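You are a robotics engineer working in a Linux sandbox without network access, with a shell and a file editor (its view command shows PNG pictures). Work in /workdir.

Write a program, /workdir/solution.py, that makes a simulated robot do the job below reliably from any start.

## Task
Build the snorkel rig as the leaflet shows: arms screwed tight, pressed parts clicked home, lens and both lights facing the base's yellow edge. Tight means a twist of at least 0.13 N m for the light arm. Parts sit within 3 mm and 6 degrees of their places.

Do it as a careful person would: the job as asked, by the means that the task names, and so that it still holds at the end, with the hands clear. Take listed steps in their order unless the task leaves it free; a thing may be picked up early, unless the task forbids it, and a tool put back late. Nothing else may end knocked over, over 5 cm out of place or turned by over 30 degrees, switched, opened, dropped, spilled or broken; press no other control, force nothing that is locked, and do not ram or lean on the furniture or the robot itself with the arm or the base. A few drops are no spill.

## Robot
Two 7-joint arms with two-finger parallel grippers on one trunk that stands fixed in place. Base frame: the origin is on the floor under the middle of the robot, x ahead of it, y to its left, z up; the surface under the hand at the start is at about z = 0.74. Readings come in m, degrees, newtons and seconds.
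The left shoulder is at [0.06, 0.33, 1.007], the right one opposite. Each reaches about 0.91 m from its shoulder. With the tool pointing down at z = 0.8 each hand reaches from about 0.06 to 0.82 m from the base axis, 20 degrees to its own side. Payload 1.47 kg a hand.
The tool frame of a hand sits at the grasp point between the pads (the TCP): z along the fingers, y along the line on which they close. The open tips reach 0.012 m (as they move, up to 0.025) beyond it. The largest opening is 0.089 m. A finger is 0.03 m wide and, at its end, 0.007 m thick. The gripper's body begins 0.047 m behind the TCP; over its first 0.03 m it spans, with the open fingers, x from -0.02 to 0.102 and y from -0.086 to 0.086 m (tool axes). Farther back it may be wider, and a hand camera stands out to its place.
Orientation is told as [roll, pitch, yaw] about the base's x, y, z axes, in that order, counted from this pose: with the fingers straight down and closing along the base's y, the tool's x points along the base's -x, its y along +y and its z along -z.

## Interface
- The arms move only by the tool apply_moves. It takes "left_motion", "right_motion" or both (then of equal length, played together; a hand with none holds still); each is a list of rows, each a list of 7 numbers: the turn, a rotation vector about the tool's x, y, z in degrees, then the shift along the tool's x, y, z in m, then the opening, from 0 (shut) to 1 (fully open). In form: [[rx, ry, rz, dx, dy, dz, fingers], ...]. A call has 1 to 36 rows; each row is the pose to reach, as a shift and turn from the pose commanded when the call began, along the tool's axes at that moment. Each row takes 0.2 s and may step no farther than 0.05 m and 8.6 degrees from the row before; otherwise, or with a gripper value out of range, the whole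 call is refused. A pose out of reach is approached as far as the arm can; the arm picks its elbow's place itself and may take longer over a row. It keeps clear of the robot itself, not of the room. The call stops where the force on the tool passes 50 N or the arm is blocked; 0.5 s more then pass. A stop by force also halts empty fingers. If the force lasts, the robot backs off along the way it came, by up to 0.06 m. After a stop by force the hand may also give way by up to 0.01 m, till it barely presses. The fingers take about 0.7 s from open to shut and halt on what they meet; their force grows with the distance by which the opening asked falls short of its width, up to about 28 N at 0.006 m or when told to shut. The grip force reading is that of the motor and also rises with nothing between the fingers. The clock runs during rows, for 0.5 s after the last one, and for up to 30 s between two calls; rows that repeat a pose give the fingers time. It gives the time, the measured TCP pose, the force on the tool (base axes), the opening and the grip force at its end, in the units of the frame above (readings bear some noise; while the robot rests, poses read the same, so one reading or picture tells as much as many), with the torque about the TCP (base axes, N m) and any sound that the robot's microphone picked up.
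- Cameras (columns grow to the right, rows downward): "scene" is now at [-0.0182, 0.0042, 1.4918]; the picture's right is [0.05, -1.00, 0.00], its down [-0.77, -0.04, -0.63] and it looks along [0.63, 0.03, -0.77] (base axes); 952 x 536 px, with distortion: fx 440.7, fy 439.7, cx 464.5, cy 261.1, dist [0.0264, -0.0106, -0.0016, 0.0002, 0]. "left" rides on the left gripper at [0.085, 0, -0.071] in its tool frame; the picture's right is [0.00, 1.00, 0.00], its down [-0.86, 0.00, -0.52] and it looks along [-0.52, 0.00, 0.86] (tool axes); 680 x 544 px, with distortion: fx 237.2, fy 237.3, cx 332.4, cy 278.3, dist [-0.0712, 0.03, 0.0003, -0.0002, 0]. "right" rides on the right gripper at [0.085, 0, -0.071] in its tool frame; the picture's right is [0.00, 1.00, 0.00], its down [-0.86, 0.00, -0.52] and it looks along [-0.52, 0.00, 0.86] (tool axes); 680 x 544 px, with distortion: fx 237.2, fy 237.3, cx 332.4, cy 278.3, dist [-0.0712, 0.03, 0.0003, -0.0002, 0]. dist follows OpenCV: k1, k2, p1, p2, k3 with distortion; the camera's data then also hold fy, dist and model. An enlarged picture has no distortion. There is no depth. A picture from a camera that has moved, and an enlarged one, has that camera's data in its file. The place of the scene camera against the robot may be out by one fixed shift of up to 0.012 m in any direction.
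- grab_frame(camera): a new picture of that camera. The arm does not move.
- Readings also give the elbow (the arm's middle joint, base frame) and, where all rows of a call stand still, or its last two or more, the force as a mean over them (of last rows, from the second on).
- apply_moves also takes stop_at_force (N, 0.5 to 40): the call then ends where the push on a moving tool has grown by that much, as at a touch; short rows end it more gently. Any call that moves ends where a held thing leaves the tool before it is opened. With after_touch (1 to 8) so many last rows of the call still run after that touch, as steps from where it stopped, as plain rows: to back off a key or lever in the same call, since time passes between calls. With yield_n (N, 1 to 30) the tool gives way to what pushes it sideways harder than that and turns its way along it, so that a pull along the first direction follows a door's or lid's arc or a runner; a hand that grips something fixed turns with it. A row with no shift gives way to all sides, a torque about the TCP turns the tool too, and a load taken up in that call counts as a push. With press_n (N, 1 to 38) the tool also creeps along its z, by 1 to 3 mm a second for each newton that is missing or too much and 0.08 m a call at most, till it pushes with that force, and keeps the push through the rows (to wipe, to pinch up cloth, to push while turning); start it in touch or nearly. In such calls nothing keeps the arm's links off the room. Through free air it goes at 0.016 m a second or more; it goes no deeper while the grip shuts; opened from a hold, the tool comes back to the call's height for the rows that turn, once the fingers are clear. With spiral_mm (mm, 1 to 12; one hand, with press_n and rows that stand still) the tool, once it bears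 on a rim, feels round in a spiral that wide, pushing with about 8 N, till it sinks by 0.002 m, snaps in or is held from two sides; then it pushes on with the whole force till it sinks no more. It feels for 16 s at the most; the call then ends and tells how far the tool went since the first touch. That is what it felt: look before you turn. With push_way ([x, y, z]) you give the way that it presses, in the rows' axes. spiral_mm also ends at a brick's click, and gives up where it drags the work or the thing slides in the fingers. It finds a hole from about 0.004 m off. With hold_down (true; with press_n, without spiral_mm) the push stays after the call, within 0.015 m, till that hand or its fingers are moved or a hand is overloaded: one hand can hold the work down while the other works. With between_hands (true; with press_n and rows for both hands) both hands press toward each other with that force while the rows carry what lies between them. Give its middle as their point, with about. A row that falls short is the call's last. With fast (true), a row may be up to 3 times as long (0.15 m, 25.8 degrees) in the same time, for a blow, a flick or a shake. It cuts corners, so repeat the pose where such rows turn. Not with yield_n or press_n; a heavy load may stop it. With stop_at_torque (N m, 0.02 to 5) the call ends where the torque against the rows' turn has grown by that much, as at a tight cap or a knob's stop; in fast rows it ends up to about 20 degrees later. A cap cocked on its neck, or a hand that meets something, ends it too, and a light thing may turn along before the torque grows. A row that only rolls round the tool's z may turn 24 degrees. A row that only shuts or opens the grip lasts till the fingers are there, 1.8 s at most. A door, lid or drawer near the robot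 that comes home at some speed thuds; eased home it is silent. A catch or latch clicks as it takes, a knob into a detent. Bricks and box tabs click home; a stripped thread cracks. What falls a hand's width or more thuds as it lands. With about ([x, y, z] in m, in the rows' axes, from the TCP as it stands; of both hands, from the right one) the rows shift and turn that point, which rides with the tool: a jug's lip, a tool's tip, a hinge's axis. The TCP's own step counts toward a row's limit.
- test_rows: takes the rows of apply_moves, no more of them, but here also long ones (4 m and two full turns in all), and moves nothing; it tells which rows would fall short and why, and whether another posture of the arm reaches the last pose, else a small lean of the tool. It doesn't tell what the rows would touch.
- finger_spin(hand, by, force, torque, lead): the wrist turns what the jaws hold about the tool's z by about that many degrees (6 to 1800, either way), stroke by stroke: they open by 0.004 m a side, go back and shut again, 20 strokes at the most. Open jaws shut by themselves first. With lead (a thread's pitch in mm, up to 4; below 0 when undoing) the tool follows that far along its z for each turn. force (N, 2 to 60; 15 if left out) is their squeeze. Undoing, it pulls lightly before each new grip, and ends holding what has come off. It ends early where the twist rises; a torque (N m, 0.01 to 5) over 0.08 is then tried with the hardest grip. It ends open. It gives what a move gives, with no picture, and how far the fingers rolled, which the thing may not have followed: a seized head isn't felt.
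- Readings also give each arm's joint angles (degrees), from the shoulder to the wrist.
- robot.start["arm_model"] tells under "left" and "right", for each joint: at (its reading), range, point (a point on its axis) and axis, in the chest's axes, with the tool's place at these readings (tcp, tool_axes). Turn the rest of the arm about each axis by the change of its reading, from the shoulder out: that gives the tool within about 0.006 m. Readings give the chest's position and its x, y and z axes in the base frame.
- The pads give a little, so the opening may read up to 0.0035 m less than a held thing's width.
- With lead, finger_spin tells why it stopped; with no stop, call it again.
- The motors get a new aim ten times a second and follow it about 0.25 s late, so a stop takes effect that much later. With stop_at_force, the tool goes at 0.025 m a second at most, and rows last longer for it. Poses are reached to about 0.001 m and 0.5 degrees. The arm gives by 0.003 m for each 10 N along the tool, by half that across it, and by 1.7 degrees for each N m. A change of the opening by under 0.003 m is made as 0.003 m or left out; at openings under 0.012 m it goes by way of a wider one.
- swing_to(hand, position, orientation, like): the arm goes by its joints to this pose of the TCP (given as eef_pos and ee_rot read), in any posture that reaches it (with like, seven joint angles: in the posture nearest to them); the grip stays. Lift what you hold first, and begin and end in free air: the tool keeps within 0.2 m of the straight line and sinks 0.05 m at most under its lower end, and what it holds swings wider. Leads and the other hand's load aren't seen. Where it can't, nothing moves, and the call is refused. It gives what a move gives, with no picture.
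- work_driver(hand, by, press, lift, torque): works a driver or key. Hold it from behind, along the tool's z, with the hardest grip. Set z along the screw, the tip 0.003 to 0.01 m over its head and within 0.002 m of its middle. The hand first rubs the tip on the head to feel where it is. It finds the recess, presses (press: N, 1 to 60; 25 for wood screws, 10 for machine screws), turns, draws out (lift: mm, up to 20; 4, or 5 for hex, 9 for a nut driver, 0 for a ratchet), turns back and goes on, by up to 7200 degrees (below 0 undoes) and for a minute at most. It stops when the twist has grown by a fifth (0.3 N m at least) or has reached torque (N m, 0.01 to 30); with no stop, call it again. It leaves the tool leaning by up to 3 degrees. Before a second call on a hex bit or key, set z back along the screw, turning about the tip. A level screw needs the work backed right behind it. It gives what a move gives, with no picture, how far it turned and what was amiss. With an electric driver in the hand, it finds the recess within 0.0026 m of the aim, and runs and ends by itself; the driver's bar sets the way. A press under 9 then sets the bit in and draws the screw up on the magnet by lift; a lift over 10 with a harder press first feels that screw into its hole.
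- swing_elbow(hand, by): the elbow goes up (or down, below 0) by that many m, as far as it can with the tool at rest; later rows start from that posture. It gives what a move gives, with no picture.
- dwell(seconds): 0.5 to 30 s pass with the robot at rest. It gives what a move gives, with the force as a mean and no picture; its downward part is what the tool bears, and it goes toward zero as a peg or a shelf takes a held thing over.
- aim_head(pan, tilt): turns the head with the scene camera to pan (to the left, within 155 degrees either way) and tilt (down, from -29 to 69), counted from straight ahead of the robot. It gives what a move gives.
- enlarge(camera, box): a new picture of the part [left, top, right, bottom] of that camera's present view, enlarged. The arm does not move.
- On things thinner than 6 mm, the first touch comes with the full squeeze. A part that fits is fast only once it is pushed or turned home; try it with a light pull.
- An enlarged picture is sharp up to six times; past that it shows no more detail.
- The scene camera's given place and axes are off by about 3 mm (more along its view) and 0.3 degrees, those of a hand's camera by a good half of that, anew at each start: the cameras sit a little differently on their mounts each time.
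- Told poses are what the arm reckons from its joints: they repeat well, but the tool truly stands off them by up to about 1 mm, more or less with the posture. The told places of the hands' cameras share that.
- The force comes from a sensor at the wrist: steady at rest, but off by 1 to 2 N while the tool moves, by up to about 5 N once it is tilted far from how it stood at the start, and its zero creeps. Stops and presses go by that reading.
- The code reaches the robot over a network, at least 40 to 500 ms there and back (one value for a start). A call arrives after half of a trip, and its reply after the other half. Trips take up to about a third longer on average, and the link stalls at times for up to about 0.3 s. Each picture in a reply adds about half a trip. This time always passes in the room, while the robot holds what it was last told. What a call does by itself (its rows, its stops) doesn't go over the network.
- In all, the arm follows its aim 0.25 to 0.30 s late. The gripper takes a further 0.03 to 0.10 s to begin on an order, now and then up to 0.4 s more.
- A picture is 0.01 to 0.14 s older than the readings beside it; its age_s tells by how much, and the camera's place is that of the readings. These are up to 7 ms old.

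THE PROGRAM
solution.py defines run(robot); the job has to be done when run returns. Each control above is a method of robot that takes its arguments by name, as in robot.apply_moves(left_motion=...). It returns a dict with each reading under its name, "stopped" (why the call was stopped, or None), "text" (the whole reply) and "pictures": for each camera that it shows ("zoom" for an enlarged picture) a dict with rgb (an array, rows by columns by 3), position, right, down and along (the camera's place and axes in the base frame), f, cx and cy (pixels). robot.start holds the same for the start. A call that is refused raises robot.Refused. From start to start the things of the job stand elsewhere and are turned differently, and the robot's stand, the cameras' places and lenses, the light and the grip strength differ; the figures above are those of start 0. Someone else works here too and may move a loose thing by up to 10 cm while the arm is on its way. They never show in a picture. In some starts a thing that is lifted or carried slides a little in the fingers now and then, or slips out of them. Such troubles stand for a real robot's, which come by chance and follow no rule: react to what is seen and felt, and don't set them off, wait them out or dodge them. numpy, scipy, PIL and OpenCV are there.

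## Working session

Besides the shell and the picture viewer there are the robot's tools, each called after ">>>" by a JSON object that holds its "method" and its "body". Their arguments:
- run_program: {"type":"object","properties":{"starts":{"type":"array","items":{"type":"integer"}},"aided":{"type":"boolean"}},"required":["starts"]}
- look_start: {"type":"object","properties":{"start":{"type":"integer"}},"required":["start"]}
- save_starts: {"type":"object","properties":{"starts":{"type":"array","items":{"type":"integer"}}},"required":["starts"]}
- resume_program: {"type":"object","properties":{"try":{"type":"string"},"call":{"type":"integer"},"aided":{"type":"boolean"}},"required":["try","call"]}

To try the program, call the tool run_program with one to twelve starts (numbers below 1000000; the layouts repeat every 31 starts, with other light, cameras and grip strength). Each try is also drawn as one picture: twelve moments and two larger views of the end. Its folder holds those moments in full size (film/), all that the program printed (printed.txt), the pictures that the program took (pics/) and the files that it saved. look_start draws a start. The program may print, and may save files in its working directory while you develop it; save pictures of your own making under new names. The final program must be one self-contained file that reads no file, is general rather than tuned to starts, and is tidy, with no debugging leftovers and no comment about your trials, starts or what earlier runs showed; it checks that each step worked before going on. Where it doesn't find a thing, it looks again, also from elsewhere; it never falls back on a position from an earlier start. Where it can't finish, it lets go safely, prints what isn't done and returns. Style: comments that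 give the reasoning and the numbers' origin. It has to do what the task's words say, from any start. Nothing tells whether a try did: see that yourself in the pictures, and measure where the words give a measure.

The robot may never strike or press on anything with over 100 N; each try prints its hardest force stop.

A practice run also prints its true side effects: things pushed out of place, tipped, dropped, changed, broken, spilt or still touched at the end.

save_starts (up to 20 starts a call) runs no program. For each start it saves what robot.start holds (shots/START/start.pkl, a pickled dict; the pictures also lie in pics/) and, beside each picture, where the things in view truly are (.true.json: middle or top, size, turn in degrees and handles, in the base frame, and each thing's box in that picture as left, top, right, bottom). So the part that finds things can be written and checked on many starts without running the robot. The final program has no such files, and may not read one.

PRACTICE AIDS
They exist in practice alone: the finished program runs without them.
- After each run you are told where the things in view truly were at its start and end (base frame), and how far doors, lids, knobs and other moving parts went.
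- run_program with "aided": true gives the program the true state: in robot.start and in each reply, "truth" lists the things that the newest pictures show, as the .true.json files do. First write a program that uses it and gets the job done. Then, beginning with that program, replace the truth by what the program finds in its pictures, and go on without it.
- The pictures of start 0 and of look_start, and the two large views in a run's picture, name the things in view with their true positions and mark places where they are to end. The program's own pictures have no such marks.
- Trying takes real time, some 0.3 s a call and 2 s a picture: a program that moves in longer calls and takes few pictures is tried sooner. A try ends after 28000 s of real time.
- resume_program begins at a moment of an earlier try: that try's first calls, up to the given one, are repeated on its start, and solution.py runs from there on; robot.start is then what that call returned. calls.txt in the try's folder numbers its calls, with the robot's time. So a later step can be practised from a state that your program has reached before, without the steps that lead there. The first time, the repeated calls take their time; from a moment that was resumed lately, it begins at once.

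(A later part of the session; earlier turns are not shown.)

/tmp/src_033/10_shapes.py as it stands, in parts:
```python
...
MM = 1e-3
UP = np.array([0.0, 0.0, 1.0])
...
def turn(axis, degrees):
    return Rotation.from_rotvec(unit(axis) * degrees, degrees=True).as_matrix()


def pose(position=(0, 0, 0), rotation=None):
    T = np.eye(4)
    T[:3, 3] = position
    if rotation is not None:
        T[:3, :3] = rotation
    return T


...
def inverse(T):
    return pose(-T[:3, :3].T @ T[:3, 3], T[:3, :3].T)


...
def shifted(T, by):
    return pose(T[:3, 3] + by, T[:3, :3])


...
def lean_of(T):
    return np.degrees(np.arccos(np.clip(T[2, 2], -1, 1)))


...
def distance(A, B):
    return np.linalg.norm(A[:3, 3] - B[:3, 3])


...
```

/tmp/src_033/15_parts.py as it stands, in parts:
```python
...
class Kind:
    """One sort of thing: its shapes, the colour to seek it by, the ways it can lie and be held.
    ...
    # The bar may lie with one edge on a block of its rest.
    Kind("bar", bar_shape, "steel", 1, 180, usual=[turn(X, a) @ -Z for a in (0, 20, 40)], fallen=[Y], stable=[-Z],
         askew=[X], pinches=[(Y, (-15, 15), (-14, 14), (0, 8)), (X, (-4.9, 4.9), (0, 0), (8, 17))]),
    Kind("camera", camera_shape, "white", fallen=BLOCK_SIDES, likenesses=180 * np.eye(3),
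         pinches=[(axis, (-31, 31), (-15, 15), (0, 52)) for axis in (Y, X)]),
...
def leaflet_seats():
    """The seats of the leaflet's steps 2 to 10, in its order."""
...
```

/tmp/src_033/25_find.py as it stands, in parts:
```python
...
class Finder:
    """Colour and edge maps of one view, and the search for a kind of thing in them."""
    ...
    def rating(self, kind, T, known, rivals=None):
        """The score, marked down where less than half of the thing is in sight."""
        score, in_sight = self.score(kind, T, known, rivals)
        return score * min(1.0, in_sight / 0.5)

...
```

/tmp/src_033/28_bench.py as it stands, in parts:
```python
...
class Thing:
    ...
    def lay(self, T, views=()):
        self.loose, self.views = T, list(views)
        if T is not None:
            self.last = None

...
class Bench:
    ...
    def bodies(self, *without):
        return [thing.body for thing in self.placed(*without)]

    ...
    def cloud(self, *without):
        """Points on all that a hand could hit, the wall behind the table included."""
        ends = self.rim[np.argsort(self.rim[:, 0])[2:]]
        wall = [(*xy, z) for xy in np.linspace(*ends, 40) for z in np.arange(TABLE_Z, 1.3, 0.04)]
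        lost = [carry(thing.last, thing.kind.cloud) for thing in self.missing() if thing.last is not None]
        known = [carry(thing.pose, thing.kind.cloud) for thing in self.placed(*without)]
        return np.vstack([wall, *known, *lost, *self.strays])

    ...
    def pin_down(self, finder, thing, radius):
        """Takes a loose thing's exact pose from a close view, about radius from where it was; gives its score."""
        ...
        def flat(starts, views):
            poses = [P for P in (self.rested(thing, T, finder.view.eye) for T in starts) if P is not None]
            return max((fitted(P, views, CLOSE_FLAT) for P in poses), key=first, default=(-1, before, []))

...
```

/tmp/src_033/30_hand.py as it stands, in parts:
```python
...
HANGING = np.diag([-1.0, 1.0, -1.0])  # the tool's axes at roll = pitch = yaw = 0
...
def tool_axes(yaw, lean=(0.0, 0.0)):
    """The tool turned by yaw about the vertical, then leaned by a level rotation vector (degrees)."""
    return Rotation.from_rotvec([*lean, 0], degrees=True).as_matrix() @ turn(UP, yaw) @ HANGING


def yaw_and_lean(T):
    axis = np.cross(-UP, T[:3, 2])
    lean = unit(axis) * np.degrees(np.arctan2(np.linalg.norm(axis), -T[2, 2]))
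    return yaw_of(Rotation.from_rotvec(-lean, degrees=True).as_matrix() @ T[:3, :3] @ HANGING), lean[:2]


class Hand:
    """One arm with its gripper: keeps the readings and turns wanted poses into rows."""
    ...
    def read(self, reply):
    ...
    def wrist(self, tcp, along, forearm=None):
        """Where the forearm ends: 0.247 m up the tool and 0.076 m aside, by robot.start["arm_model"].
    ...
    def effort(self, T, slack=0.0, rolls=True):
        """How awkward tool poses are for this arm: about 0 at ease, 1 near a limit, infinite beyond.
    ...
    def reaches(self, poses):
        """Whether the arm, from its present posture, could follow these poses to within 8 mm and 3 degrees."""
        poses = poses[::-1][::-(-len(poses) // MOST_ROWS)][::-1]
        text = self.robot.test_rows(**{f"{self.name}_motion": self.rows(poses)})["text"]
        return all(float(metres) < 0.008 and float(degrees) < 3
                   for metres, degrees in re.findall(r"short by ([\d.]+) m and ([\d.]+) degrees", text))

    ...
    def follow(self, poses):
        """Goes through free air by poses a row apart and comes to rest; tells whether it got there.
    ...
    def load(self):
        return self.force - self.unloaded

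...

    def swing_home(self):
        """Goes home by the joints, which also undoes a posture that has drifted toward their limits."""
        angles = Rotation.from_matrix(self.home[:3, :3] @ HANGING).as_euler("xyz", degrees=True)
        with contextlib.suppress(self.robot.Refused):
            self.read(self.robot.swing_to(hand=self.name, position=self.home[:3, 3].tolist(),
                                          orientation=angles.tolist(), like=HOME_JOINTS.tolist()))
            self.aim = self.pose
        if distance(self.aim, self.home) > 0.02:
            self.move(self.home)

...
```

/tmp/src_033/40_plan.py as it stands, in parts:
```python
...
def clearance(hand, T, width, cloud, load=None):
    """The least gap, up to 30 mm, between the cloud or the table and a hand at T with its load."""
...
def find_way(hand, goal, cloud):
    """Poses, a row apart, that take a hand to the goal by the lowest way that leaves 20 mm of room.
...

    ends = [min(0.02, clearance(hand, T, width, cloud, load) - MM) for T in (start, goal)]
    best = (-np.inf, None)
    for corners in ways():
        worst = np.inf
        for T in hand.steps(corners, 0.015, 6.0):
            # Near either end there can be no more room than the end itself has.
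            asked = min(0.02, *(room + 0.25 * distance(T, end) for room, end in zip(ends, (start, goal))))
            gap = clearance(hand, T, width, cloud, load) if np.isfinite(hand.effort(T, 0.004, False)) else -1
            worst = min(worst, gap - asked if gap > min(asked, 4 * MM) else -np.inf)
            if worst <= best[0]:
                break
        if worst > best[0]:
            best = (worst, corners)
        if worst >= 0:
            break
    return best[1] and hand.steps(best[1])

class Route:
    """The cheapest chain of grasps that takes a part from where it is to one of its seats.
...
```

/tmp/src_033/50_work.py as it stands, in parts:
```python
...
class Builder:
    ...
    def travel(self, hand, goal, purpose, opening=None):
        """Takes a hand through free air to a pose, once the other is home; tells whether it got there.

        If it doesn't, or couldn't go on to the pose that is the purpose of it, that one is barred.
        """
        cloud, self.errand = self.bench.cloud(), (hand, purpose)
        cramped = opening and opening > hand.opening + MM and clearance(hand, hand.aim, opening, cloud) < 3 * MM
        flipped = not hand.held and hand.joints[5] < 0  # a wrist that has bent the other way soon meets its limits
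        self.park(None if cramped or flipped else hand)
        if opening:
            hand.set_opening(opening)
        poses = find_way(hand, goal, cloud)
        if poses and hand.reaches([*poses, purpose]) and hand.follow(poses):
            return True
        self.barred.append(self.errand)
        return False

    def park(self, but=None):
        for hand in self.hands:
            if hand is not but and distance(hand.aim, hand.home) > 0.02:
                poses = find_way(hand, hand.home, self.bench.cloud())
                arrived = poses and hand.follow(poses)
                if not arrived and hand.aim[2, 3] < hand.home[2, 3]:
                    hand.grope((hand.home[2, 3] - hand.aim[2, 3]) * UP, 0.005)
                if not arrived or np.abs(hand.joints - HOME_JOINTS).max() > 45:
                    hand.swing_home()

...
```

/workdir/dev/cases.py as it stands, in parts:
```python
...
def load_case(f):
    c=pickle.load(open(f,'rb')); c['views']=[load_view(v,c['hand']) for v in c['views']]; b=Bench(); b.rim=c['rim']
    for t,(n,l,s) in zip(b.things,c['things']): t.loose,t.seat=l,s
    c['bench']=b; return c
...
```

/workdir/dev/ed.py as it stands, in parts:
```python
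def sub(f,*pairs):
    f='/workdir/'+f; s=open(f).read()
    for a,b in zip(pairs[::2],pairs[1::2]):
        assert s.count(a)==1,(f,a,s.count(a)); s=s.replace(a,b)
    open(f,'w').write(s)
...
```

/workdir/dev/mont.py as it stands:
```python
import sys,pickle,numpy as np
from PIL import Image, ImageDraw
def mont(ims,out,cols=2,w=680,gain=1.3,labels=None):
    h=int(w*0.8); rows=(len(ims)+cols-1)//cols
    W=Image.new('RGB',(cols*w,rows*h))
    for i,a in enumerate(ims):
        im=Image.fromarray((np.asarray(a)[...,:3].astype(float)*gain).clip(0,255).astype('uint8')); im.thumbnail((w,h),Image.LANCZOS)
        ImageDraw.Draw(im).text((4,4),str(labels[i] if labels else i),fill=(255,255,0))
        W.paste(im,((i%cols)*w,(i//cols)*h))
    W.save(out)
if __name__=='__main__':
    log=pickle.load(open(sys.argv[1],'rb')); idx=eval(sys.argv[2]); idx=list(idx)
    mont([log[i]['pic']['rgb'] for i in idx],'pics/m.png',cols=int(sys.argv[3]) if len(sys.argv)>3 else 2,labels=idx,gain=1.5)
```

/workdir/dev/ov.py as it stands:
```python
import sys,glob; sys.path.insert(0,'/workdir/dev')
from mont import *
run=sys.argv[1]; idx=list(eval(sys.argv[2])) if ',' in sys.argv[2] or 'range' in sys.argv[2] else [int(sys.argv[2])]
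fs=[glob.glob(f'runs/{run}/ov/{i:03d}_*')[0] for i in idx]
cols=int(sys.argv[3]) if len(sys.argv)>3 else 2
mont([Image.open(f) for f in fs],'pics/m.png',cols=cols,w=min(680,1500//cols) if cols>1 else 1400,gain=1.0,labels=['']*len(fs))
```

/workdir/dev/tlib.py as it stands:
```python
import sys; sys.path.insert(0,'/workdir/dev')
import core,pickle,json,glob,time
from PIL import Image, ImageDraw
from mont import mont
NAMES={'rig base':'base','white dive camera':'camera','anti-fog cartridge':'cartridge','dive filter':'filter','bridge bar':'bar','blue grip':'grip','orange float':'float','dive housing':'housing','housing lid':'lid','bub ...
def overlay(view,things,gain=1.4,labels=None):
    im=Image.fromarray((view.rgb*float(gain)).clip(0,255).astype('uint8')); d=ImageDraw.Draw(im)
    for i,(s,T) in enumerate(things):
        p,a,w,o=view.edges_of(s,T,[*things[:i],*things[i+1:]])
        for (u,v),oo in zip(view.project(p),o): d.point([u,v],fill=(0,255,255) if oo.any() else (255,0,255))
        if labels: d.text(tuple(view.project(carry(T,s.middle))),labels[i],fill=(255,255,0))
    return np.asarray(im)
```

```bash
cd /workdir; cat dev/trace.py | cut -c1-230
```

```text
# ---- dev tracing (never part of the final file)
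import pickle as _pk, time as _tm, traceback as _tb, os as _os
from PIL import Image as _Im, ImageDraw as _Dr
_LOG=open('log.txt','w'); _S=dict(t=0,n=0,calls=0,b=None,v=0); _os.makedirs('ov',exist_ok=True); _os.makedirs('cases',exist_ok=True)
np.set_printoptions(suppress=True,linewidth=250)
def say(*a): print(f"[{_S['t']:.0f}s c{_S['calls']}]",*a,file=_LOG,flush=True)
def mm(v): return np.round(np.asarray(v)*1e3,1)
def fp(T): return 'None' if T is None else f"{mm(T[:3,3])}y{yaw_of(T):.1f}l{lean_of(T):.1f}"
def ft(T): y,l=yaw_and_lean(T); return f"{mm(T[:3,3]).round().astype(int)}y{y:.0f}l{np.round(l).astype(int)}"
def fd(A,B,about=None): d=offset_from(A,B,B[:3,3] if about is None else about); return f"d{mm(d[3:])}r{np.degrees(d[:3]).round(1)}"
_NAMES={'rig base':'base','white dive camera':'camera','anti-fog cartridge':'cartridge','dive filter':'filter','bridge bar':'bar','blue grip':'grip','orange float':'float','dive housing':'housing','housing lid':'lid','bubble level
class _Robot:
    def __init__(s,r): s._r=r
    def __getattr__(s,k):
        f=getattr(s._r,k)
        if k in('start','Refused'): return f
        def g(**kw):
            _S['calls']+=1
            try: r=f(**kw)
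            except s._r.Refused as x: say('REFUSED',k,str(x)[:200]); raise
            _S['text']=r.get('text',''); _S['t']=r.get('clock',_S['t']) or _S['t']
            if 'truth' in r: _S['truth']=r['truth']
            if k in('apply_moves','finger_spin','swing_to','dwell'):
                h=kw.get('hand') or ('left' if 'left_motion' in kw else 'right'); o={a:b for a,b in kw.items() if not a.endswith('_motion') and a not in('position','orientation','like','hand','push_way','stop_at_force')}
                extra={a:b for a,b in r.items() if not a.startswith(('left','right','chest','head','truth','pictures','text','clock','stopped'))}
                st=r['stopped']; st='FORCE' if st and 'as much as was asked' in st and k=='apply_moves' else st
                if o or (st and st!='FORCE') or extra or k=='finger_spin' or _S.get('tool') is not None:
                    at=fd(pose(r[h+'_eef_pos'],_S['tool'][:3,:3]),_S['tool']).split('r')[0] if _S.get('tool') is not None else mm(r[h+'_eef_pos'])
                    say(f"   {k[:5]} {h[0]} {o or ''} {at} F{r[h+'_wrist_force']} Tz{r[h+'_wrist_torque'][2]} w{r[h+'_opening']*1e3:.1f} {st or ''} {extra or ''}")
            return r
        return g
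def _draw(view,things,tag,zone=None):
    im=_Im.fromarray((view.rgb*1.4).clip(0,255).astype('uint8')); d=_Dr.Draw(im)
    for i,(s,T) in enumerate(things):
        p,a,w,o=view.edges_of(s,T,[*things[:i],*things[i+1:]])
        for (u,v),oo in zip(view.project(p),o): d.rectangle([u,v,u+1,v+1] if view.size[0]<900 else [u,v,u,v],fill=(0,255,255) if oo.any() else (255,0,255))
    _S['n']+=1; d.text((4,16),f"{_S['n']} {tag}",fill=(255,255,0)); im.save(f"ov/{_S['n']:03d}_{tag}.jpg",quality=88); return f"#{_S['n']}"
def _pv(v): return dict(png=cv2.imencode('.png',v.rgb)[1],pose=v.pose,f=v.focal[1],c=v.centre)
def _case(tag,b,hand,views,**k):
    _pk.dump(dict(tag=tag,views=[_pv(v) for v in views],things=[(t.kind.name,t.loose,t.seat) for t in b.things],rim=b.rim,truth=_S.get('truth',[]),
        hand=hand and dict(name=hand.name,aim=hand.aim,pose=hand.pose,opening=hand.opening,hold=hand.hold,held=hand.held and b.things.index(hand.held),width=hand.width,rgb=hand.camera.table_rgb,on_tool=hand.camera.on_tool),**k),op
def _wrap(cls,name,before=None,after=None):
    if not hasattr(cls,name): return
    f=getattr(cls,name)
    def g(self,*a,**k):
        c=before(self,*a) if before else None; err=r=None
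        try: r=f(self,*a,**k); return r
        except Trouble as e: err=e; raise
        except Exception as e:
            if name in('fill','set_up','park','stage'): say('EXC',_tb.format_exc()[-700:]); print('EXC',repr(e)[:100])
            err=e; raise
        finally:
            try: after and after(self,c,r,err,*a)
            except Exception: say('trace error',_tb.format_exc()[-300:])
    setattr(cls,name,g)
def _truth_err(kind,T):
    c=[t for t in _S.get('truth',[]) if _NAMES.get(t['name'])==kind.name]
    if not c or T is None: return ''
    h=carry(T,kind.shape.hull); m=(h.min(0)+h.max(0))/2 if _S.get('bbox') else carry(T,kind.shape.middle); t=min(c,key=lambda t:np.linalg.norm(m-t['centre']))
    return f"err{mm(m-t['centre'])}"+(f"y{wrapped(yaw_of(T)-t['yaw'],kind.period):.0f}" if kind.period and t['tilt']<20 else '')+f"t{t['tilt']}/{lean_of(T):.0f}" if np.linalg.norm(m-t['centre'])<.04 else ''
_sc=Finder.score
def _score(s,kind,T,*a):
    r=_sc(s,kind,T,*a); _S['sc'].append((r[0],T,s.view,r[1])); return r
Finder.score=_score; _S['sc']=[]
_fit=fit
def fit(views,things,known,reach=3*MM,others=(),prior=None,zone=None):
    r=_fit(views,things,known,reach,others,prior,zone); _S['fit']=(views,things,prior,r); _S['mets'].append(r[1]); return r
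_S['mets']=[]
def _reset(x=None): _S['sc']=[]; _S['mets']=[]; return x
def _a_pin(s,c,r,e,finder,thing,radius):
    k,T=thing.kind,thing.pose; h=_S['hand']
    say('LOW inspect' if r<.62 else 'inspect',k.name,h.name[0],fp(T) if radius>.02 else '',fd(T,c,carry(c,k.shape.middle)),round(r,2),f'n{len(thing.views)}',_truth_err(k,T),_draw(finder.view,[(k.shape,T)],'in_'+k.name))
    _case('in_'+k.name,s,h,[finder.view],index=s.things.index(thing),before=c,T=T)
def _a_hold(s,c,r,e,hand,*a):
    k=hand.held.kind; T=hand.aim@hand.hold; sc=[x[0] for x in _S['sc']]; vs=_S['fit'][0]
    say('SLID hold' if r else 'hold',k.name,f'w{hand.opening*1e3:.1f}',fd(hand.hold,c,np.array([0,0,.019])),np.round([sc[0],max(sc[1:])] if len(sc)>1 else sc,2),_truth_err(k,T),e or '',_draw(vs[0],[(k.shape,T)],'hold_'+k.name))
    _case('hold_'+k.name,s.bench,hand,vs,before=c)
def _a_rig(s,c,r,e,vs,others):
    b=s.bench; m=_S['mets']; say('LOW rig' if max(m)<.5 else 'rig',fd(b.base.pose,c),f'met{max(m):.2f}/{len(m)}',_truth_err(b.base.kind,b.base.pose),e or '',_draw(vs[0],[b.base.body,*b.riders(b.base,b.base.pose),*others],'rig')); 
def _a_sight(s,c,r,e,hand,seat):
    if e: return
    vs,th,nom,(T,met)=_S['fit']; rc=seat.receiver.thing if seat.receiver else s.bench.base
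    say('LOW mouth' if met<.45 else 'mouth',rc.kind.name,fd(T,nom,seat.zone(s.bench)[0].mean(0)),f'met{met:.2f}',*[_draw(v,[(rc.kind.shape,T),(hand.held.kind.shape,hand.aim@hand.hold)]+s.bench.bodies(rc),'mouth_'+seat.kind.name) f
    _case('sight_'+seat.kind.name,s.bench,hand,_S['wide'],zone=seat.zone(s.bench),receiver=s.bench.things.index(rc))
def _a_verify(s,c,r,e,hand,thing,seat,felt=False):
    k=thing.kind; sc,T,v,ins=_S['sc'][0]; vs=_S['fit'][0]
    if len(vs)>1: say('LOW second look',np.round([x[0] for x in _S['sc']],2),_draw(vs[0],[(k.shape,T)],'ver2_'+k.name))
    if thing.loose is not None: T=thing.loose
    say('verify' if seat.thing and sc>.5 else 'LOW verify',k.name,'seated' if seat.thing else 'loose' if thing.loose is not None else 'absent',fd(inverse(s.bench.base.pose)@T,seat.place,carry(seat.place,k.shape.middle)),np.round([
    _case('ver_'+k.name,s.bench,hand,[v],index=s.bench.things.index(thing),T=T)
def _a_route(s,c,r,e,bench,hands,thing,seat,holder=None,*a):
    L=_S.get('links')
    if holder and s.found and len(L)==1 or s.found and not seat and not holder and not a and _S.get('quiet'): return
    say('route' if s.found and len(L)==2 and seat else 'ROUTE',thing.kind.name,'held' if holder else '',f'{_tm.process_time()-c:.1f}s',' '.join(f"{hands[h].name[0]}{lean_of(s.poses[p]@s.tools[g]@pose(rotation=HANGING)):.0f}({s.cos
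def _a_seek(s,c,r,e,finder,things,rounds):
    if not things or _S.get('pin'): return
    out=[]
    for t,b in zip(things,c[1]):
        sc=finder.rating(t.kind,t.pose,s.bodies(t)) if t.pose is not None else 0
        if len(things)<8 or sc<.65: out.append(f"{t.kind.name}:{sc:.2f}"+('' if len(things)>=8 or t.pose is None else ' kept' if t.pose is b else f' {fp(t.pose)}'+('' if b is None else f' moved{distance(b,t.pose)*1e3:.0f}')+' '+_t
    say('SEEK','far' if rounds is FROM_AFAR else 'near',f'{_tm.process_time()-c[0]:.0f}s',*out,_draw(finder.view,s.bodies(),'survey'))
    _case('survey',s,None,[finder.view],missing=[s.things.index(t) for t in things])
def _tool(T): _S['tool']=T
def _set(k,v): _S[k]=v
_wrap(Builder,'study',lambda s,t:say('STUDY',t.kind.name))
_wrap(Builder,'note_strays',None,lambda s,*a:s.bench.strays and say('strays',[(len(p),mm(p.mean(0)).round().tolist()) for p in s.bench.strays[:5]]))
_wrap(Builder,'examine',lambda s,h,*a:_set('hand',h))
_wrap(Bench,'pin_down',lambda s,f,t,*a:(_set('pin',1),_reset(t.pose))[1],lambda *a:(_set('pin',0),_a_pin(*a)))
_wrap(Builder,'measure_hold',lambda s,h,*a:_reset(h.hold),_a_hold)
_wrap(Builder,'locate_rig',lambda s,*a:_reset(s.bench.base.pose),_a_rig)
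_wrap(Builder,'sight',None,_a_sight)
_wrap(Builder,'verify',lambda *a:_reset(),_a_verify)
_wrap(Builder,'drive',lambda s,h,seat,level:_tool(pose((*h.aim[:2,3],level),h.aim[:3,:3])),lambda s,c,r,e,*a:(_tool(None),r is False and say('STUCK')))
_wrap(Builder,'let_go',lambda *a:_tool(None))
_wrap(Builder,'hunt',lambda s,t,*a:say('HUNT',t.kind.name))
_wrap(Builder,'fill',lambda s,seat:say('=====',seat.kind.name,mm(seat.place[:3,3]),f'cpu{_tm.process_time():.0f}'),lambda s,c,r,e,seat:(_tool(None),e and say('TROUBLE',e)))
_wrap(Builder,'travel',lambda s,*a:_S['t'],lambda s,c,r,e,h,goal,*a:say('go' if r else 'NOGO',h.name[0],ft(goal),f"{_S['t']-c:.0f}s",'' if r else f"q{h.joints.round().astype(int)} at {ft(h.pose)} {e or ''}"))
_wrap(Hand,'reaches',None,lambda s,c,r,e,*a:r or say('UNREACH',_S.get('text','')[:300]))
_wrap(Hand,'follow',None,lambda s,c,r,e,poses:r is False and say('SHORT',s.name[0],ft(s.pose),'for',ft(poses[-1]),s.joints.round().astype(int)))
_wrap(Hand,'swing_home',lambda s:(s.joints,_S['t']),lambda s,c,r,e:say('swing',s.name[0],c[0].round().astype(int),s.joints.round().astype(int),f"{_S['t']-c[1]:.0f}s",e or ''))
_wrap(Builder,'set_up',None,lambda s,c,r,e:say('set up',e or '',f"met{max(_S['mets'][-81:]):.2f}",*[t.kind.name+_truth_err(t.kind,t.pose)[3:].split(']')[0] for t in s.bench.placed() if _truth_err(t.kind,t.pose)]))
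_wrap(Route,'chain',None,lambda s,c,r,e,*a:_set('links',r))
_wrap(Route,'__init__',lambda *a:_tm.process_time(),_a_route)
_wrap(Builder,'stage',lambda *a:_set('quiet',1),lambda *a:_set('quiet',0))
_wrap(Builder,'choose',lambda *a:_set('quiet',0))
_wrap(Bench,'seek',lambda s,f,things,*a:(_tm.process_time(),[t.pose for t in things]),_a_seek)
_wrap(HandCamera,'calibrate',lambda s:s.on_tool,lambda s,c,r,e,*a:say('mount',s.name,fd(s.on_tool,c),round(r,2)))
def _fk(m,q):
    T=pose((0,0,1.007)); pts=[]
    for p,ax,at,a in zip(np.array(m['point']),np.array(m['axis']),m['at'],q):
        pts.append(carry(T,p)); R=turn(ax,a-at); T=T@pose(p-R@p,R)
    return np.array(pts)
def _near(s,c,r,e,*a):
    b=_S['b']
    if b is None or b.bench.rim is None or b.bench.base.pose is None or distance(s.pose,s.home)<.03: return
    P=_fk(b.robot.start['arm_model'][s.name] if 'arm_model' in b.robot.start else None,s.joints); W=P[4]; miss=np.linalg.norm(s.wrists(s.pose)-W,axis=1).min()
    cl=b.bench.cloud(); way=P[3]-W; t=np.clip((cl-W)@way/(way@way),0,1)[:,None]; gap=np.linalg.norm(cl-W-t*way,axis=1).min()
    key=(round(miss*100),round(gap*100))
    if (miss>.03 or gap<.078) and key!=_S.get('key'): _S['key']=key; say('NEAR',s.name[0],f'wrist off {miss*1e3:.0f} gap {gap*1e3:.0f}',ft(s.pose),s.joints.round().astype(int))
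_wrap(Hand,'follow',None,_near)
_wrap(Builder,'build',lambda s:_set('b',s))
_wrap(Builder,'park',None,None)
_run=run
def run(robot):
    try: _run(_Robot(robot))
    except Exception: say('EXC',_tb.format_exc()); print('EXC',_tb.format_exc()[-200:])
    say('END',f'cpu{_tm.process_time():.0f}')
_wrap(Bench,'check_heading',lambda s,*a:_reset(s.base.pose),lambda s,c,r,e,*a:(s.base.pose is not c or len(_S['mets'])>1) and say('HEADING',fd(s.base.pose,c),np.round([_S['mets'][0],max(_S['mets'])],2),_truth_err(s.base.kind,s.bas
_wrap(Builder,'stage',lambda *a:say('===== stage'),lambda s,c,r,e,*a:e and say('TROUBLE',e))
_wrap(Builder,'peck',lambda *a:say('PECK'))
```

```bash
cd /workdir; export OMP_NUM_THREADS=1; sed -n 1,40p dev/cases.py | cut -c1-220; sed -n 1,30p dev/t_logic.py | cut -c1-200; sed -n 58,60p src/40_plan.py; grep -n "def gripper_shape" -B2 -A26 src/*.py | cut -d- -f3- | cut -c1-150
```

```text
exec(open('/workdir/dev/tlib.py').read()); exec(core.source('40'))
np.set_printoptions(suppress=True,linewidth=200,precision=2)
def load_view(d,hand=None):
    P=d['pose']; v=View(dict(rgb=cv2.imdecode(d['png'],1),position=P[:3,3],right=P[:3,0],down=P[:3,1],along=P[:3,2],f=d['f'],cx=d['c'][0],cy=d['c'][1]))
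    if hand: v.blockers=[(finger_shape(round(hand['opening']/MM)),hand['aim'])]
    return v
def load_case(f):
    c=pickle.load(open(f,'rb')); c['views']=[load_view(v,c['hand']) for v in c['views']]; b=Bench(); b.rim=c['rim']
    for t,(n,l,s) in zip(b.things,c['things']): t.loose,t.seat=l,s
    c['bench']=b; return c
def truth_of(c,name,near):
    ts=[t for t in c['truth'] if NAMES.get(t['name'])==name]
    t=min(ts,key=lambda t:np.linalg.norm(np.array(t['centre'])-near)) if ts else None
    return t if t and np.linalg.norm(np.array(t['centre'])-near)<.03 else None
# planning-only run of the Builder: t_logic.py real RUN... | t_logic.py SEED0 SEED1
exec(open('/workdir/dev/synth.py').read().replace("exec(open('/workdir/dev/cases.py').read())","exec(open('/workdir/dev/cases.py').read().replace(\"source('40')\",\"source('99')\"))"))
class Fake:
    def __init__(s): s.start=pickle.load(open('/workdir/shots/0/start.pkl','rb'))
def nm(t): return f'{t.kind.name}{(t.middle[:2]*1e3).round().astype(int)}'.replace(' ',',').replace(',,',',').replace('[,','[')
class Logic(Builder):
    def set_up(s): pass
    def park(s,*a): pass
    def survey(s): pass
    def study(s,t): t.views=[0,0]
    def lift(s,*a): pass
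    def draw_near(s,*a): pass
    def hunt(s,t,seat): raise Trouble('missing')
    def take(s,t,R):
        h=R.hand; s.was=nm(t); h.held,h.hold,h.width,h.firmness,h.sunk=t,inverse(R.grasp)@R.twist,R.width,R.firm,0; t.lay(None); s.aside=R.seat is None; s.skew=R.skew
        h.aim=R.start@R.grasp; return True
    def fill(s,seat):
        for t in s.bench.all(seat.kind.name):
            if t.seat is not None and distance(t.seat,seat.place)<.01: seat.thing=t
        return Builder.fill(s,seat)
    def drive(s,*a): return False
    def put_down(s,h,P): s.log.append(('MOVE ' if s.aside else '')+('SKEW ' if s.skew else '')+(s.was if s.aside else h.held.kind.name)); h.held.lay(P); h.held=None
    def mount(s,h,seat,end): h.held.seat,seat.thing,h.held=seat.place,h.held,None
    def persist(s,step,*a):
        t=Builder.persist(s,step,*a)
        if t: s.log.append(f'FAIL({step.__name__}) {t!r}'[:60]+(f' {nm(s.subject)} y{yaw_of(s.subject.pose):.0f} l{lean_of(s.subject.pose):.0f}' if s.subject and s.subject.pose is not None else ''))
        return t
ATTEMPTS=4
import io
def go(b,tag):
    def via(T, z, other=None):
        place = T[:3, 3] if other is None else other
        T = pose((*place[:2], max(z, T[2, 3])), T[:3, :3])

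@functools.cache
src/15_parts.py:142:def gripper_shape(opening):
    """The room that a hand takes up in its tool frame at an opening in whole mm, measured in the head camera.

    All but the fingers is drawn some 5 mm too large, since it is known less well.
    """
    half, tip = opening / 2, tip_reach(opening * MM) / MM
    elbow, elbow_z = 57 + 0.41 * opening, -33 - 0.33 * opening

    def build(s):
        for side in (-1, 1):
            s.box((-15, 15), (side * half, side * (half + 7.5)), (tip - 39, tip))
            s.box((-8, 8), (side * (half + 7), side * (half + 13.5)), (tip - 55, tip - 8))
            s.box((-15, 15), (side * half, side * (half + 17)), (tip - 58, tip - 37))
            s.box((-12, 12), (side * (half + 15), side * (half + elbow + 15) / 2), (-90, tip - 42))
            s.box((-12, 12), (side * 40, side * elbow), (-100, (tip - 42 + elbow_z) / 2))
        s.box((-30, 30), (-55, 55), (-80, -44)).box((-59, 42), (-55, 55), (-135, -75))
        s.box((68, 114), (-20, 20), (-105, -55)).box((30, 95), (-20, 20), (-128, -85))
        s.rod(60, (-310, -130))
    return Shape(build, 200.0)


X, Y, Z = np.eye(3)
BLOCK_SIDES = (Y, -Y, X, -X, Z)
DEPTHS = np.array([5.5, 8.5, 11.5, 16, 22, 30, 42]) * MM  # how far the tips may pass over a face
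HAND_EYE = np.array([0.085, 0, -0.071])  # a hand's camera in its tool frame, by the robot's description
```

```bash
cd /workdir; export OMP_NUM_THREADS=1; cat > /tmp/d157.py <<'EOF'
exec(open('/workdir/dev/cases.py').read())
class Fake:
    def __init__(s): s.start=pickle.load(open('/workdir/shots/0/start.pkl','rb'))
c=load_case(glob.glob('runs/033_start157/cases/053_*')[0]); b=c['bench']; t=b.things[c['index']]
h=Hand(Fake(),'left'); A=c['hand']['aim']; print('aim at look',A[:3,3],yaw_and_lean(A),h.effort(A,0.004,False))
def stretch(T): return np.linalg.norm(h.wrist(T[:3,3],T[:3,2])-h.shoulder)
T=pose((.760,.102,.818),tool_axes(99,(-10,0)))
print(stretch(A),stretch(T),stretch(shifted(T,-.035*UP)),h.effort(T,.004,False))
print(t.pose, c['T'], c['before'])
h.aim=T; h.opening=.027; h.held=t; h.hold=inverse(shifted(T,-float(sys.argv[1])*UP))@c['T']; t.lay(None); h.joints=np.array([-159,-77,146,22,43,82,-73.])
cl=b.cloud(); load=(t.kind.rough,h.hold)
for dz in (0,.005,.01,.02,.03,.05,.1): print(dz,clearance(h,shifted(T,dz*UP),.027,cl,load),clearance(h,shifted(T,dz*UP),.027,cl),stretch(shifted(T,dz*UP)))
print(find_way(h,h.home,cl) is not None)
EOF
python3 /tmp/d157.py 0.055; grep -n "c23[0-4]\]" runs/033_start157/log.txt | head -5 | cut -c1-200;  python3 dev/ov.py 033_start157 50,52,53 3
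```

```text
aim at look [0.76 0.1  0.78] (np.float64(99.29642028745565), array([-9.78, -3.05])) 1.1560965707276323
0.636769738156584 0.650127431387599 0.6483315291090797 inf
[[-0.16 -0.98  0.07  0.76]
 [ 0.99 -0.16  0.    0.1 ]
 [ 0.01  0.07  1.    0.75]
 [ 0.    0.    0.    1.  ]] [[-0.16 -0.98  0.07  0.76]
 [ 0.99 -0.16  0.    0.1 ]
 [ 0.01  0.07  1.    0.75]
 [ 0.    0.    0.    1.  ]] [[-0.16 -0.99 -0.02  0.76]
 [ 0.99 -0.16 -0.    0.1 ]
 [-0.   -0.02  1.    0.75]
 [ 0.    0.    0.    1.  ]]
0 0.03 0.03 0.650127431387599
0.005 0.03 0.03 0.6505368689275187
0.01 0.03 0.03 0.6509843407515741
0.02 0.03 0.03 0.6519930677837626
0.03 0.03 0.03 0.6531529099446441
0.05 0.03 0.03 0.6559226321356513
0.1 0.03 0.03 0.6654237575411361
True
132:[510s c231] inspect bar l  d[ 0.7 -0.1  0.6]r[-0.2  5.3 -0.2] 0.83 n3  #53
133:[524s c234] NOGO l [584  86 902]y93l[-10  -1] 0s q[-159  -77  146   22   43   82  -73] at [760 102 818]y99l[-10   0] 
134:[524s c234] NOGO l [637  31 902]y-87l[10  1] 0s q[-159  -77  146   22   43   82  -73] at [760 102 818]y99l[-10   0] 
135:[524s c234] ROUTE bar held 4.9s l10(2.4)d6w28 r10(2.4)d6w28 r10(2.1)d6w28
136:[524s c234] NOGO l [436 198 794]y-150l[ 5 -9] 0s q[-159  -77  146   22   43   82  -73] at [760 102 818]y99l[-10   0] 
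```

View /workdir/pics/m.png

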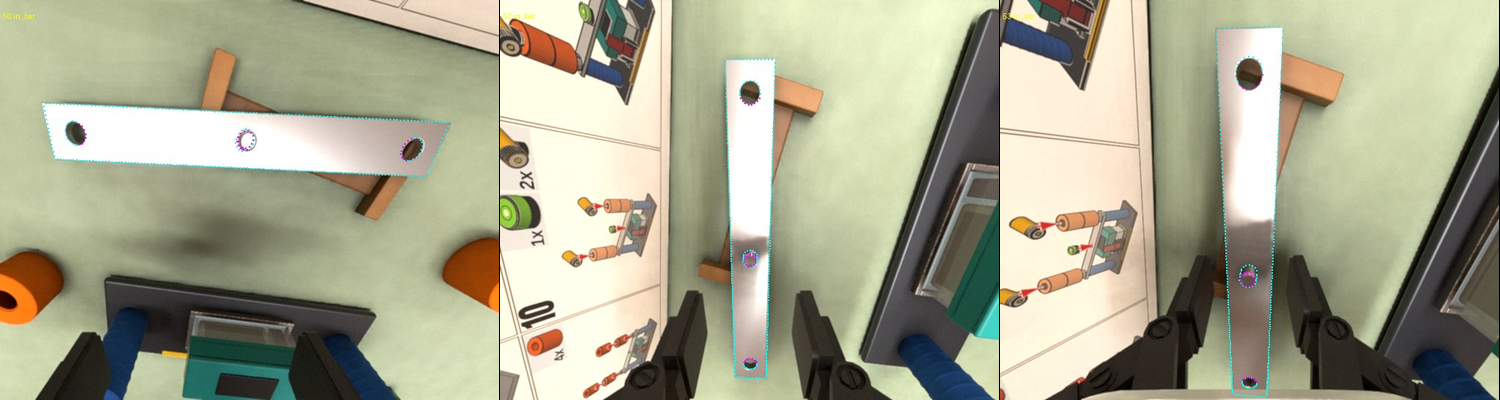

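```bash
cd /workdir; sed -n 170,208p src/15_parts.py; sed -n 238,253p src/15_parts.py;  sed -n 101,128p src/28_bench.py; grep -h -B3 -A2 "NOGO" runs/03[0-2]*/log.txt runs/033_start1[678]*/log.txt | grep -c NOGO; grep -h "UNREACH" runs/03[0-3]*/log.txt | cut -c1-250 | head -8
```

```text
    """The rotation that lays a part with this direction of its own pointing down."""
    return Rotation.align_vectors([-UP], [unit(down)])[0].as_matrix()


class Kind:
    """One sort of thing: its shapes, the colour to seek it by, the ways it can lie and be held.

    period is the turn about its z after which it is the same again (0 if round); a tube is also the
    same upside down. usual and fallen name its own directions that may point down as it is laid out,
    and after a fall; it is put down only in a stable way. raised is how high its holder stands it.
    askew names an axis about which it may lie rolled, a soft kind gives in the jaws, and from the
    blind side its turn can't be told. likenesses are turns (rotation vectors) that leave its outline
    much as it was, but not the marks on its faces.

    A pinch is a closing axis and the block (x, y, z ranges) between the two faces that the pads
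    may press on; on a round part these faces are lines. The first pinch is the best.
    """

    def __init__(self, name, build, colour, count=1, period=360, usual=(-Z,), fallen=(), stable=(), pinches=(),
                 raised=0.0, tube=False, askew=(), soft=False, blind=(0, 0, 0), likenesses=()):
        self.name, self.colour, self.count, self.period = name, colour, count, period
        self.raised, self.askew, self.soft = raised * MM, askew, soft
        self.usual, self.fallen = [resting(d) for d in usual], [resting(d) for d in fallen]
        self.stable = [resting(d) for d in stable] or self.usual + self.fallen
        self.tumbled = [resting(turn(UP, round_about) @ turn(Y, over) @ -Z)
                        for over in range(22, 180 if fallen and not tube else 90, 22)
                        for round_about in spaced(0, period, 25 / np.sin(np.radians(over)))]
        self.shape = Shape(build, 2.0 if name != "leaflet" else 8.0)
        self.rough = Shape(build, min(max(3.0, self.shape.radius / MM / 20), 8.0))
        self.cloud = np.vstack([self.rough.hull[::2], self.rough.patches[:, :3]])
        self.spins = [pose(rotation=turn(UP, angle)) for angle in range(0, 360, period or 15)]
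        self.alike = self.spins + [pose((0, 0, self.shape.top), turn(X, 180)) @ spin for spin in self.spins if tube]
        self.likenesses = [nudged(pose(), np.r_[np.radians(each), 0, 0, 0], self.shape.middle) for each in likenesses]
        self.downs = np.array([-(R @ same[:3, :3])[2] for R in self.stable + self.fallen for same in self.alike])
        self.grasps = [(T, width, firmness, rank + 3 * (unit(carry(T, HAND_EYE) - self.shape.middle) @ blind > 0.85))
                       for rank, pinch in enumerate(pinches) for T, width, firmness in self.grasps_on(*pinch)]

    @staticmethod
    def grasps_on(axis, *block):
    def nearest_alike(self, T, other):
        """Of the poses that leave the thing as it is at T, the one that is turned least from another."""
        return min((T @ same for same in self.alike), key=lambda P: angle_between(P, other))

    def lying(self, rotation, x, y, floor):
        """Its pose with this rotation and its middle over (x, y), resting on a level floor."""
        lowest = (self.shape.hull @ rotation[2]).min()
        middle = rotation @ self.shape.middle
        return pose((x - middle[0], y - middle[1], floor - lowest), rotation)

    def all_yaws(self, rotations, place, floor, step=None):
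        """Poses at a place for these rotations, by default in steps that move its ends by some 5 mm."""
        step = step or np.clip(np.degrees(5 * MM / self.shape.radius), 3, 10)
        return [self.lying(turn(UP, yaw) @ R, *place[:2], floor) for R in rotations
                for yaw in np.arange(0, max(self.period, 1) if abs(R[2, 2]) > 0.999 else 360, step)]

    def rested(self, thing, T, eye=None):
        """T set exactly as the thing has to rest there, or None if it may be leaning on something.

        Clear of all else it lies on the table in one of its few ways. Among other things only standing
        upright is sure: on the table or a holder, or at any height in a seat of the rig.
        """
        kind, floor = thing.kind, TABLE_Z
        points, middle = carry(T, kind.rough.hull), carry(T, kind.shape.middle)
        if all(shape.gap(carry(inverse(P), points)).min() > 8 * MM for shape, P in self.bodies(thing)):
            down = T[:3, :3] @ kind.downs[(kind.downs @ T[2, :3]).argmin()]
            flat = pose(middle, resting(down) @ T[:3, :3]) @ pose(-kind.shape.middle)
            near = down[2] < np.cos(np.radians(160))
            return lowered(kind, flat, middle + UP if eye is None else eye) if near else None
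        for name, height in (("stand", 6), ("board", 12), ("base", 10)):
            holder, = self.all(name)
            if holder is not thing and holder.pose is not None:
                if holder.kind.shape.gap(carry(inverse(holder.pose), [[*T[:2, 3], TABLE_Z + 5 * MM]])) < 0:
                    floor = max(TABLE_Z + height * MM, T[2, 3] if name == "base" else 0)
        return upright(*T[:2, 3], floor, yaw_of(T)) if lean_of(T) < 3 and abs(T[2, 3] - floor) < 3 * MM else None

    def cloud(self, *without):
        """Points on all that a hand could hit, the wall behind the table included."""
        ends = self.rim[np.argsort(self.rim[:, 0])[2:]]
        wall = [(*xy, z) for xy in np.linspace(*ends, 40) for z in np.arange(TABLE_Z, 1.3, 0.04)]
        lost = [carry(thing.last, thing.kind.cloud) for thing in self.missing() if thing.last is not None]
        known = [carry(thing.pose, thing.kind.cloud) for thing in self.placed(*without)]
        return np.vstack([wall, *known, *lost, *self.strays])

35
[1165s c481] UNREACH right hand would fall short: row 20, 21, 22, 23 (row 20: the arm would meet the other arm; short by 0.011 m and 0.0 degrees; another posture of the arm reaches the last pose)
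[1131s c519] UNREACH right hand would fall short: row 16, 17, 18 (row 16: the arm would meet the other arm; short by 0.015 m and 1.0 degrees; no clear posture reaches the last pose from here; it does with the tool turned by [3.0, 13.0, -7.0] degrees 
[1113s c473] UNREACH left hand would fall short: row 7, 8, 9, 10, 11 (row 7: joint 5, 6, 7 at its end (1 is at the shoulder); short by 0.047 m and 4.0 degrees; another posture of the arm reaches the last pose)
[1113s c474] UNREACH left hand would fall short: row 7, 8, 9, 10, 11, 12 (row 7: joint 6, 7 at its end (1 is at the shoulder); short by 0.025 m and 5.0 degrees; another posture of the arm reaches the last pose)
[1113s c475] UNREACH left hand would fall short: row 7, 8, 9, 10, 11, 12 (row 7: joint 5, 6 at its end (1 is at the shoulder); short by 0.041 m and 2.0 degrees; another posture of the arm reaches the last pose)
[1113s c476] UNREACH left hand would fall short: row 9, 10, 11, 12, 13, 14, 15 (row 9: joint 6, 7 at its end (1 is at the shoulder); short by 0.021 m and 8.0 degrees; another posture of the arm reaches the last pose)
[1113s c477] UNREACH left hand would fall short: row 6, 7, 8 (row 6: joint 6 at its end (1 is at the shoulder); short by 0.037 m and 6.0 degrees; another posture of the arm reaches the last pose)
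[1113s c478] UNREACH left hand would fall short: row 9, 10, 11, 12, 13, 14, 15, 16, 17, 18 (row 9: joint 6, 7 at its end (1 is at the shoulder); short by 0.015 m and 8.0 degrees; another posture of the arm reaches the last pose)
```

```bash
cd /workdir; export OMP_NUM_THREADS=1; python3 - <<'EOF'
exec(open('/workdir/dev/ed.py').read())
sub('src/50_work.py','''        If it doesn't, or couldn't go on to the pose that is the purpose of it, that one is barred.
        """
        cloud, self.errand = self.bench.cloud(), (hand, purpose)
''','''        If it doesn't, or couldn't go on to the pose that is the purpose of it, that one is barred.
        Where no way leads there, the arm's posture may be at fault, so it tries once more from its home.
        """
        def way():
            poses = find_way(hand, goal, cloud)
            return poses if poses and hand.reaches([*poses, purpose]) else None

        cloud, self.errand = self.bench.cloud(), (hand, purpose)
''','''        poses = find_way(hand, goal, cloud)
        if poses and hand.reaches([*poses, purpose]) and hand.follow(poses):
            return True
''','''        if not (poses := way()) and not hand.is_home():
            self.park()
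            poses = way()
        if poses and hand.follow(poses):
            return True
''','''            if hand is not but and distance(hand.aim, hand.home) > 0.02:
''','''            if hand is not but and not hand.is_home():
''')
sub('src/30_hand.py','''    def swing_home(self):
''','''    def is_home(self):
        return distance(self.aim, self.home) < 0.02

    def swing_home(self):
''','''        if distance(self.aim, self.home) > 0.02:
''','''        if not self.is_home():
''')
sub('src/40_plan.py','''            gap = clearance(hand, T, width, cloud, load) if np.isfinite(hand.effort(T, 0.004, False)) else -1
''','''            slack = 0.015 if distance(T, start) < 0.06 else 0.004  # the arm may stand stretched beyond the rule
            gap = clearance(hand, T, width, cloud, load) if np.isfinite(hand.effort(T, slack, False)) else -1
''')
sub('src/15_parts.py','''    Kind("bar", bar_shape, "steel", 1, 180, usual=[turn(X, a) @ -Z for a in (0, 20, 40)], fallen=[Y], stable=[-Z],
         askew=[X], pinches=[(Y, (-15, 15), (-14, 14), (0, 8)), (X, (-4.9, 4.9), (0, 0), (8, 17))]),
''','''    # Upside down, the bar rests on its peg and an edge, 138 degrees over. From there it is taken by its faces
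    # and stood on its side, and then by its peg and laid flat.
    Kind("bar", bar_shape, "steel", 1, 180, usual=[turn(X, a) @ -Z for a in (0, 20, 40)],
         fallen=[turn(X, 138) @ -Z, Y], stable=[-Z, Y], askew=[X], likenesses=[180 * X],
         pinches=[(Y, (-15, 15), (-14, 14), (0, 8)), (X, (-4.9, 4.9), (0, 0), (8, 17)),
                  (Z, (24, 54), (-14, 14), (0, 8))]),
''')
EOF
cat > /tmp/d183.py <<'EOF'
exec(open('/workdir/dev/cases.py').read())
class Fake:
    def __init__(s): s.start=pickle.load(open('/workdir/shots/0/start.pkl','rb'))
def roll(T): return np.degrees(np.arctan2(T[2,1],T[2,2]))
hands=[Hand(Fake(),n) for n in('left','right')]
_ch=Route.chain; L=[None]
def ch(s,h): L[0]=_ch(s,h); return L[0]
Route.chain=ch
def show(R): return 'NONE' if not R.found else ' '.join(f"{hands[h].name[0]}{lean_of(R.poses[p]@R.tools[g]@pose(rotation=HANGING)):.0f}({R.cost[p,h,g]:.1f})d{R.firmness[g]*1e3:.1f}w{R.widths[g]*1e3:.0f}r{roll(R.poses[p]):.0f}" for p,h,g in L[0])
if __name__=='__main__':
  seat=[s for s in leaflet_seats() if s.kind.name=='bar'][0]
  for ns in ((57,58,59),(61,62),(65,66),(81,82)):
    prev=None
    for n in ns:
        c=load_case(glob.glob(f'runs/033_start183/cases/{n:03d}_*')[0]); b=c['bench']; t=b.things[c['index']]; v=c['views'][0]
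        t.lay(*(prev or (c['before'],[]))); t0=time.time()
        F=Finder(v,c['hand']['rgb'],t.middle,1.2*MM); r=b.pin_down(F,t,.025); prev=(t.pose,t.views); o=b.bodies(t)
        print(n,'old',round(roll(c['T'])),round(F.rating(t.kind,c['T'],o),3),'new',round(roll(t.pose)),round(r,3),t.middle*1e3,'%.1fs'%(time.time()-t0))
    t0=time.time(); print('  ',show(Route(b,hands,t,seat)),'%.1fs'%(time.time()-t0))
EOF
python3 /tmp/d183.py; python3 /tmp/d157.py 0.055 | tail -1
```

```text
57 old -41 0.873 new -41 0.873 [337.08 135.1  756.01] 2.6s
58 old -41 0.881 new -41 0.871 [336.88 135.24 754.77] 0.5s
59 old -41 0.83 new -41 0.83 [336.78 135.13 755.37] 6.8s
   r11(3.3)d3.0w10r-41 r30(4.0)d3.0w10r0 l0(2.2)d5.5w28r0 l0(1.5)d5.5w28r-0 9.7s
61 old -41 0.898 new -41 0.898 [337.07 133.26 755.71] 2.1s
62 old -41 0.875 new -41 0.872 [337.31 133.51 754.71] 0.4s
   r11(3.3)d3.0w10r-41 r30(4.0)d3.0w10r0 l0(2.2)d5.5w28r0 l0(1.5)d5.5w28r-0 8.7s
65 old 0 0.601 new 174 0.766 [333.86 128.22 748.66] 11.3s
66 old -41 0.684 new 138 0.8 [339.61 126.96 748.67] 5.9s
   NONE 0.1s
81 old -37 0.777 new -37 0.777 [336.55 129.58 758.68] 10.5s
82 old -41 0.748 new -41 0.743 [339.64 129.81 755.26] 5.4s
   r11(3.3)d3.0w10r-41 r30(4.0)d3.0w10r0 l0(2.2)d5.5w28r0 l0(1.5)d5.5w28r-0 10.6s
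True
```

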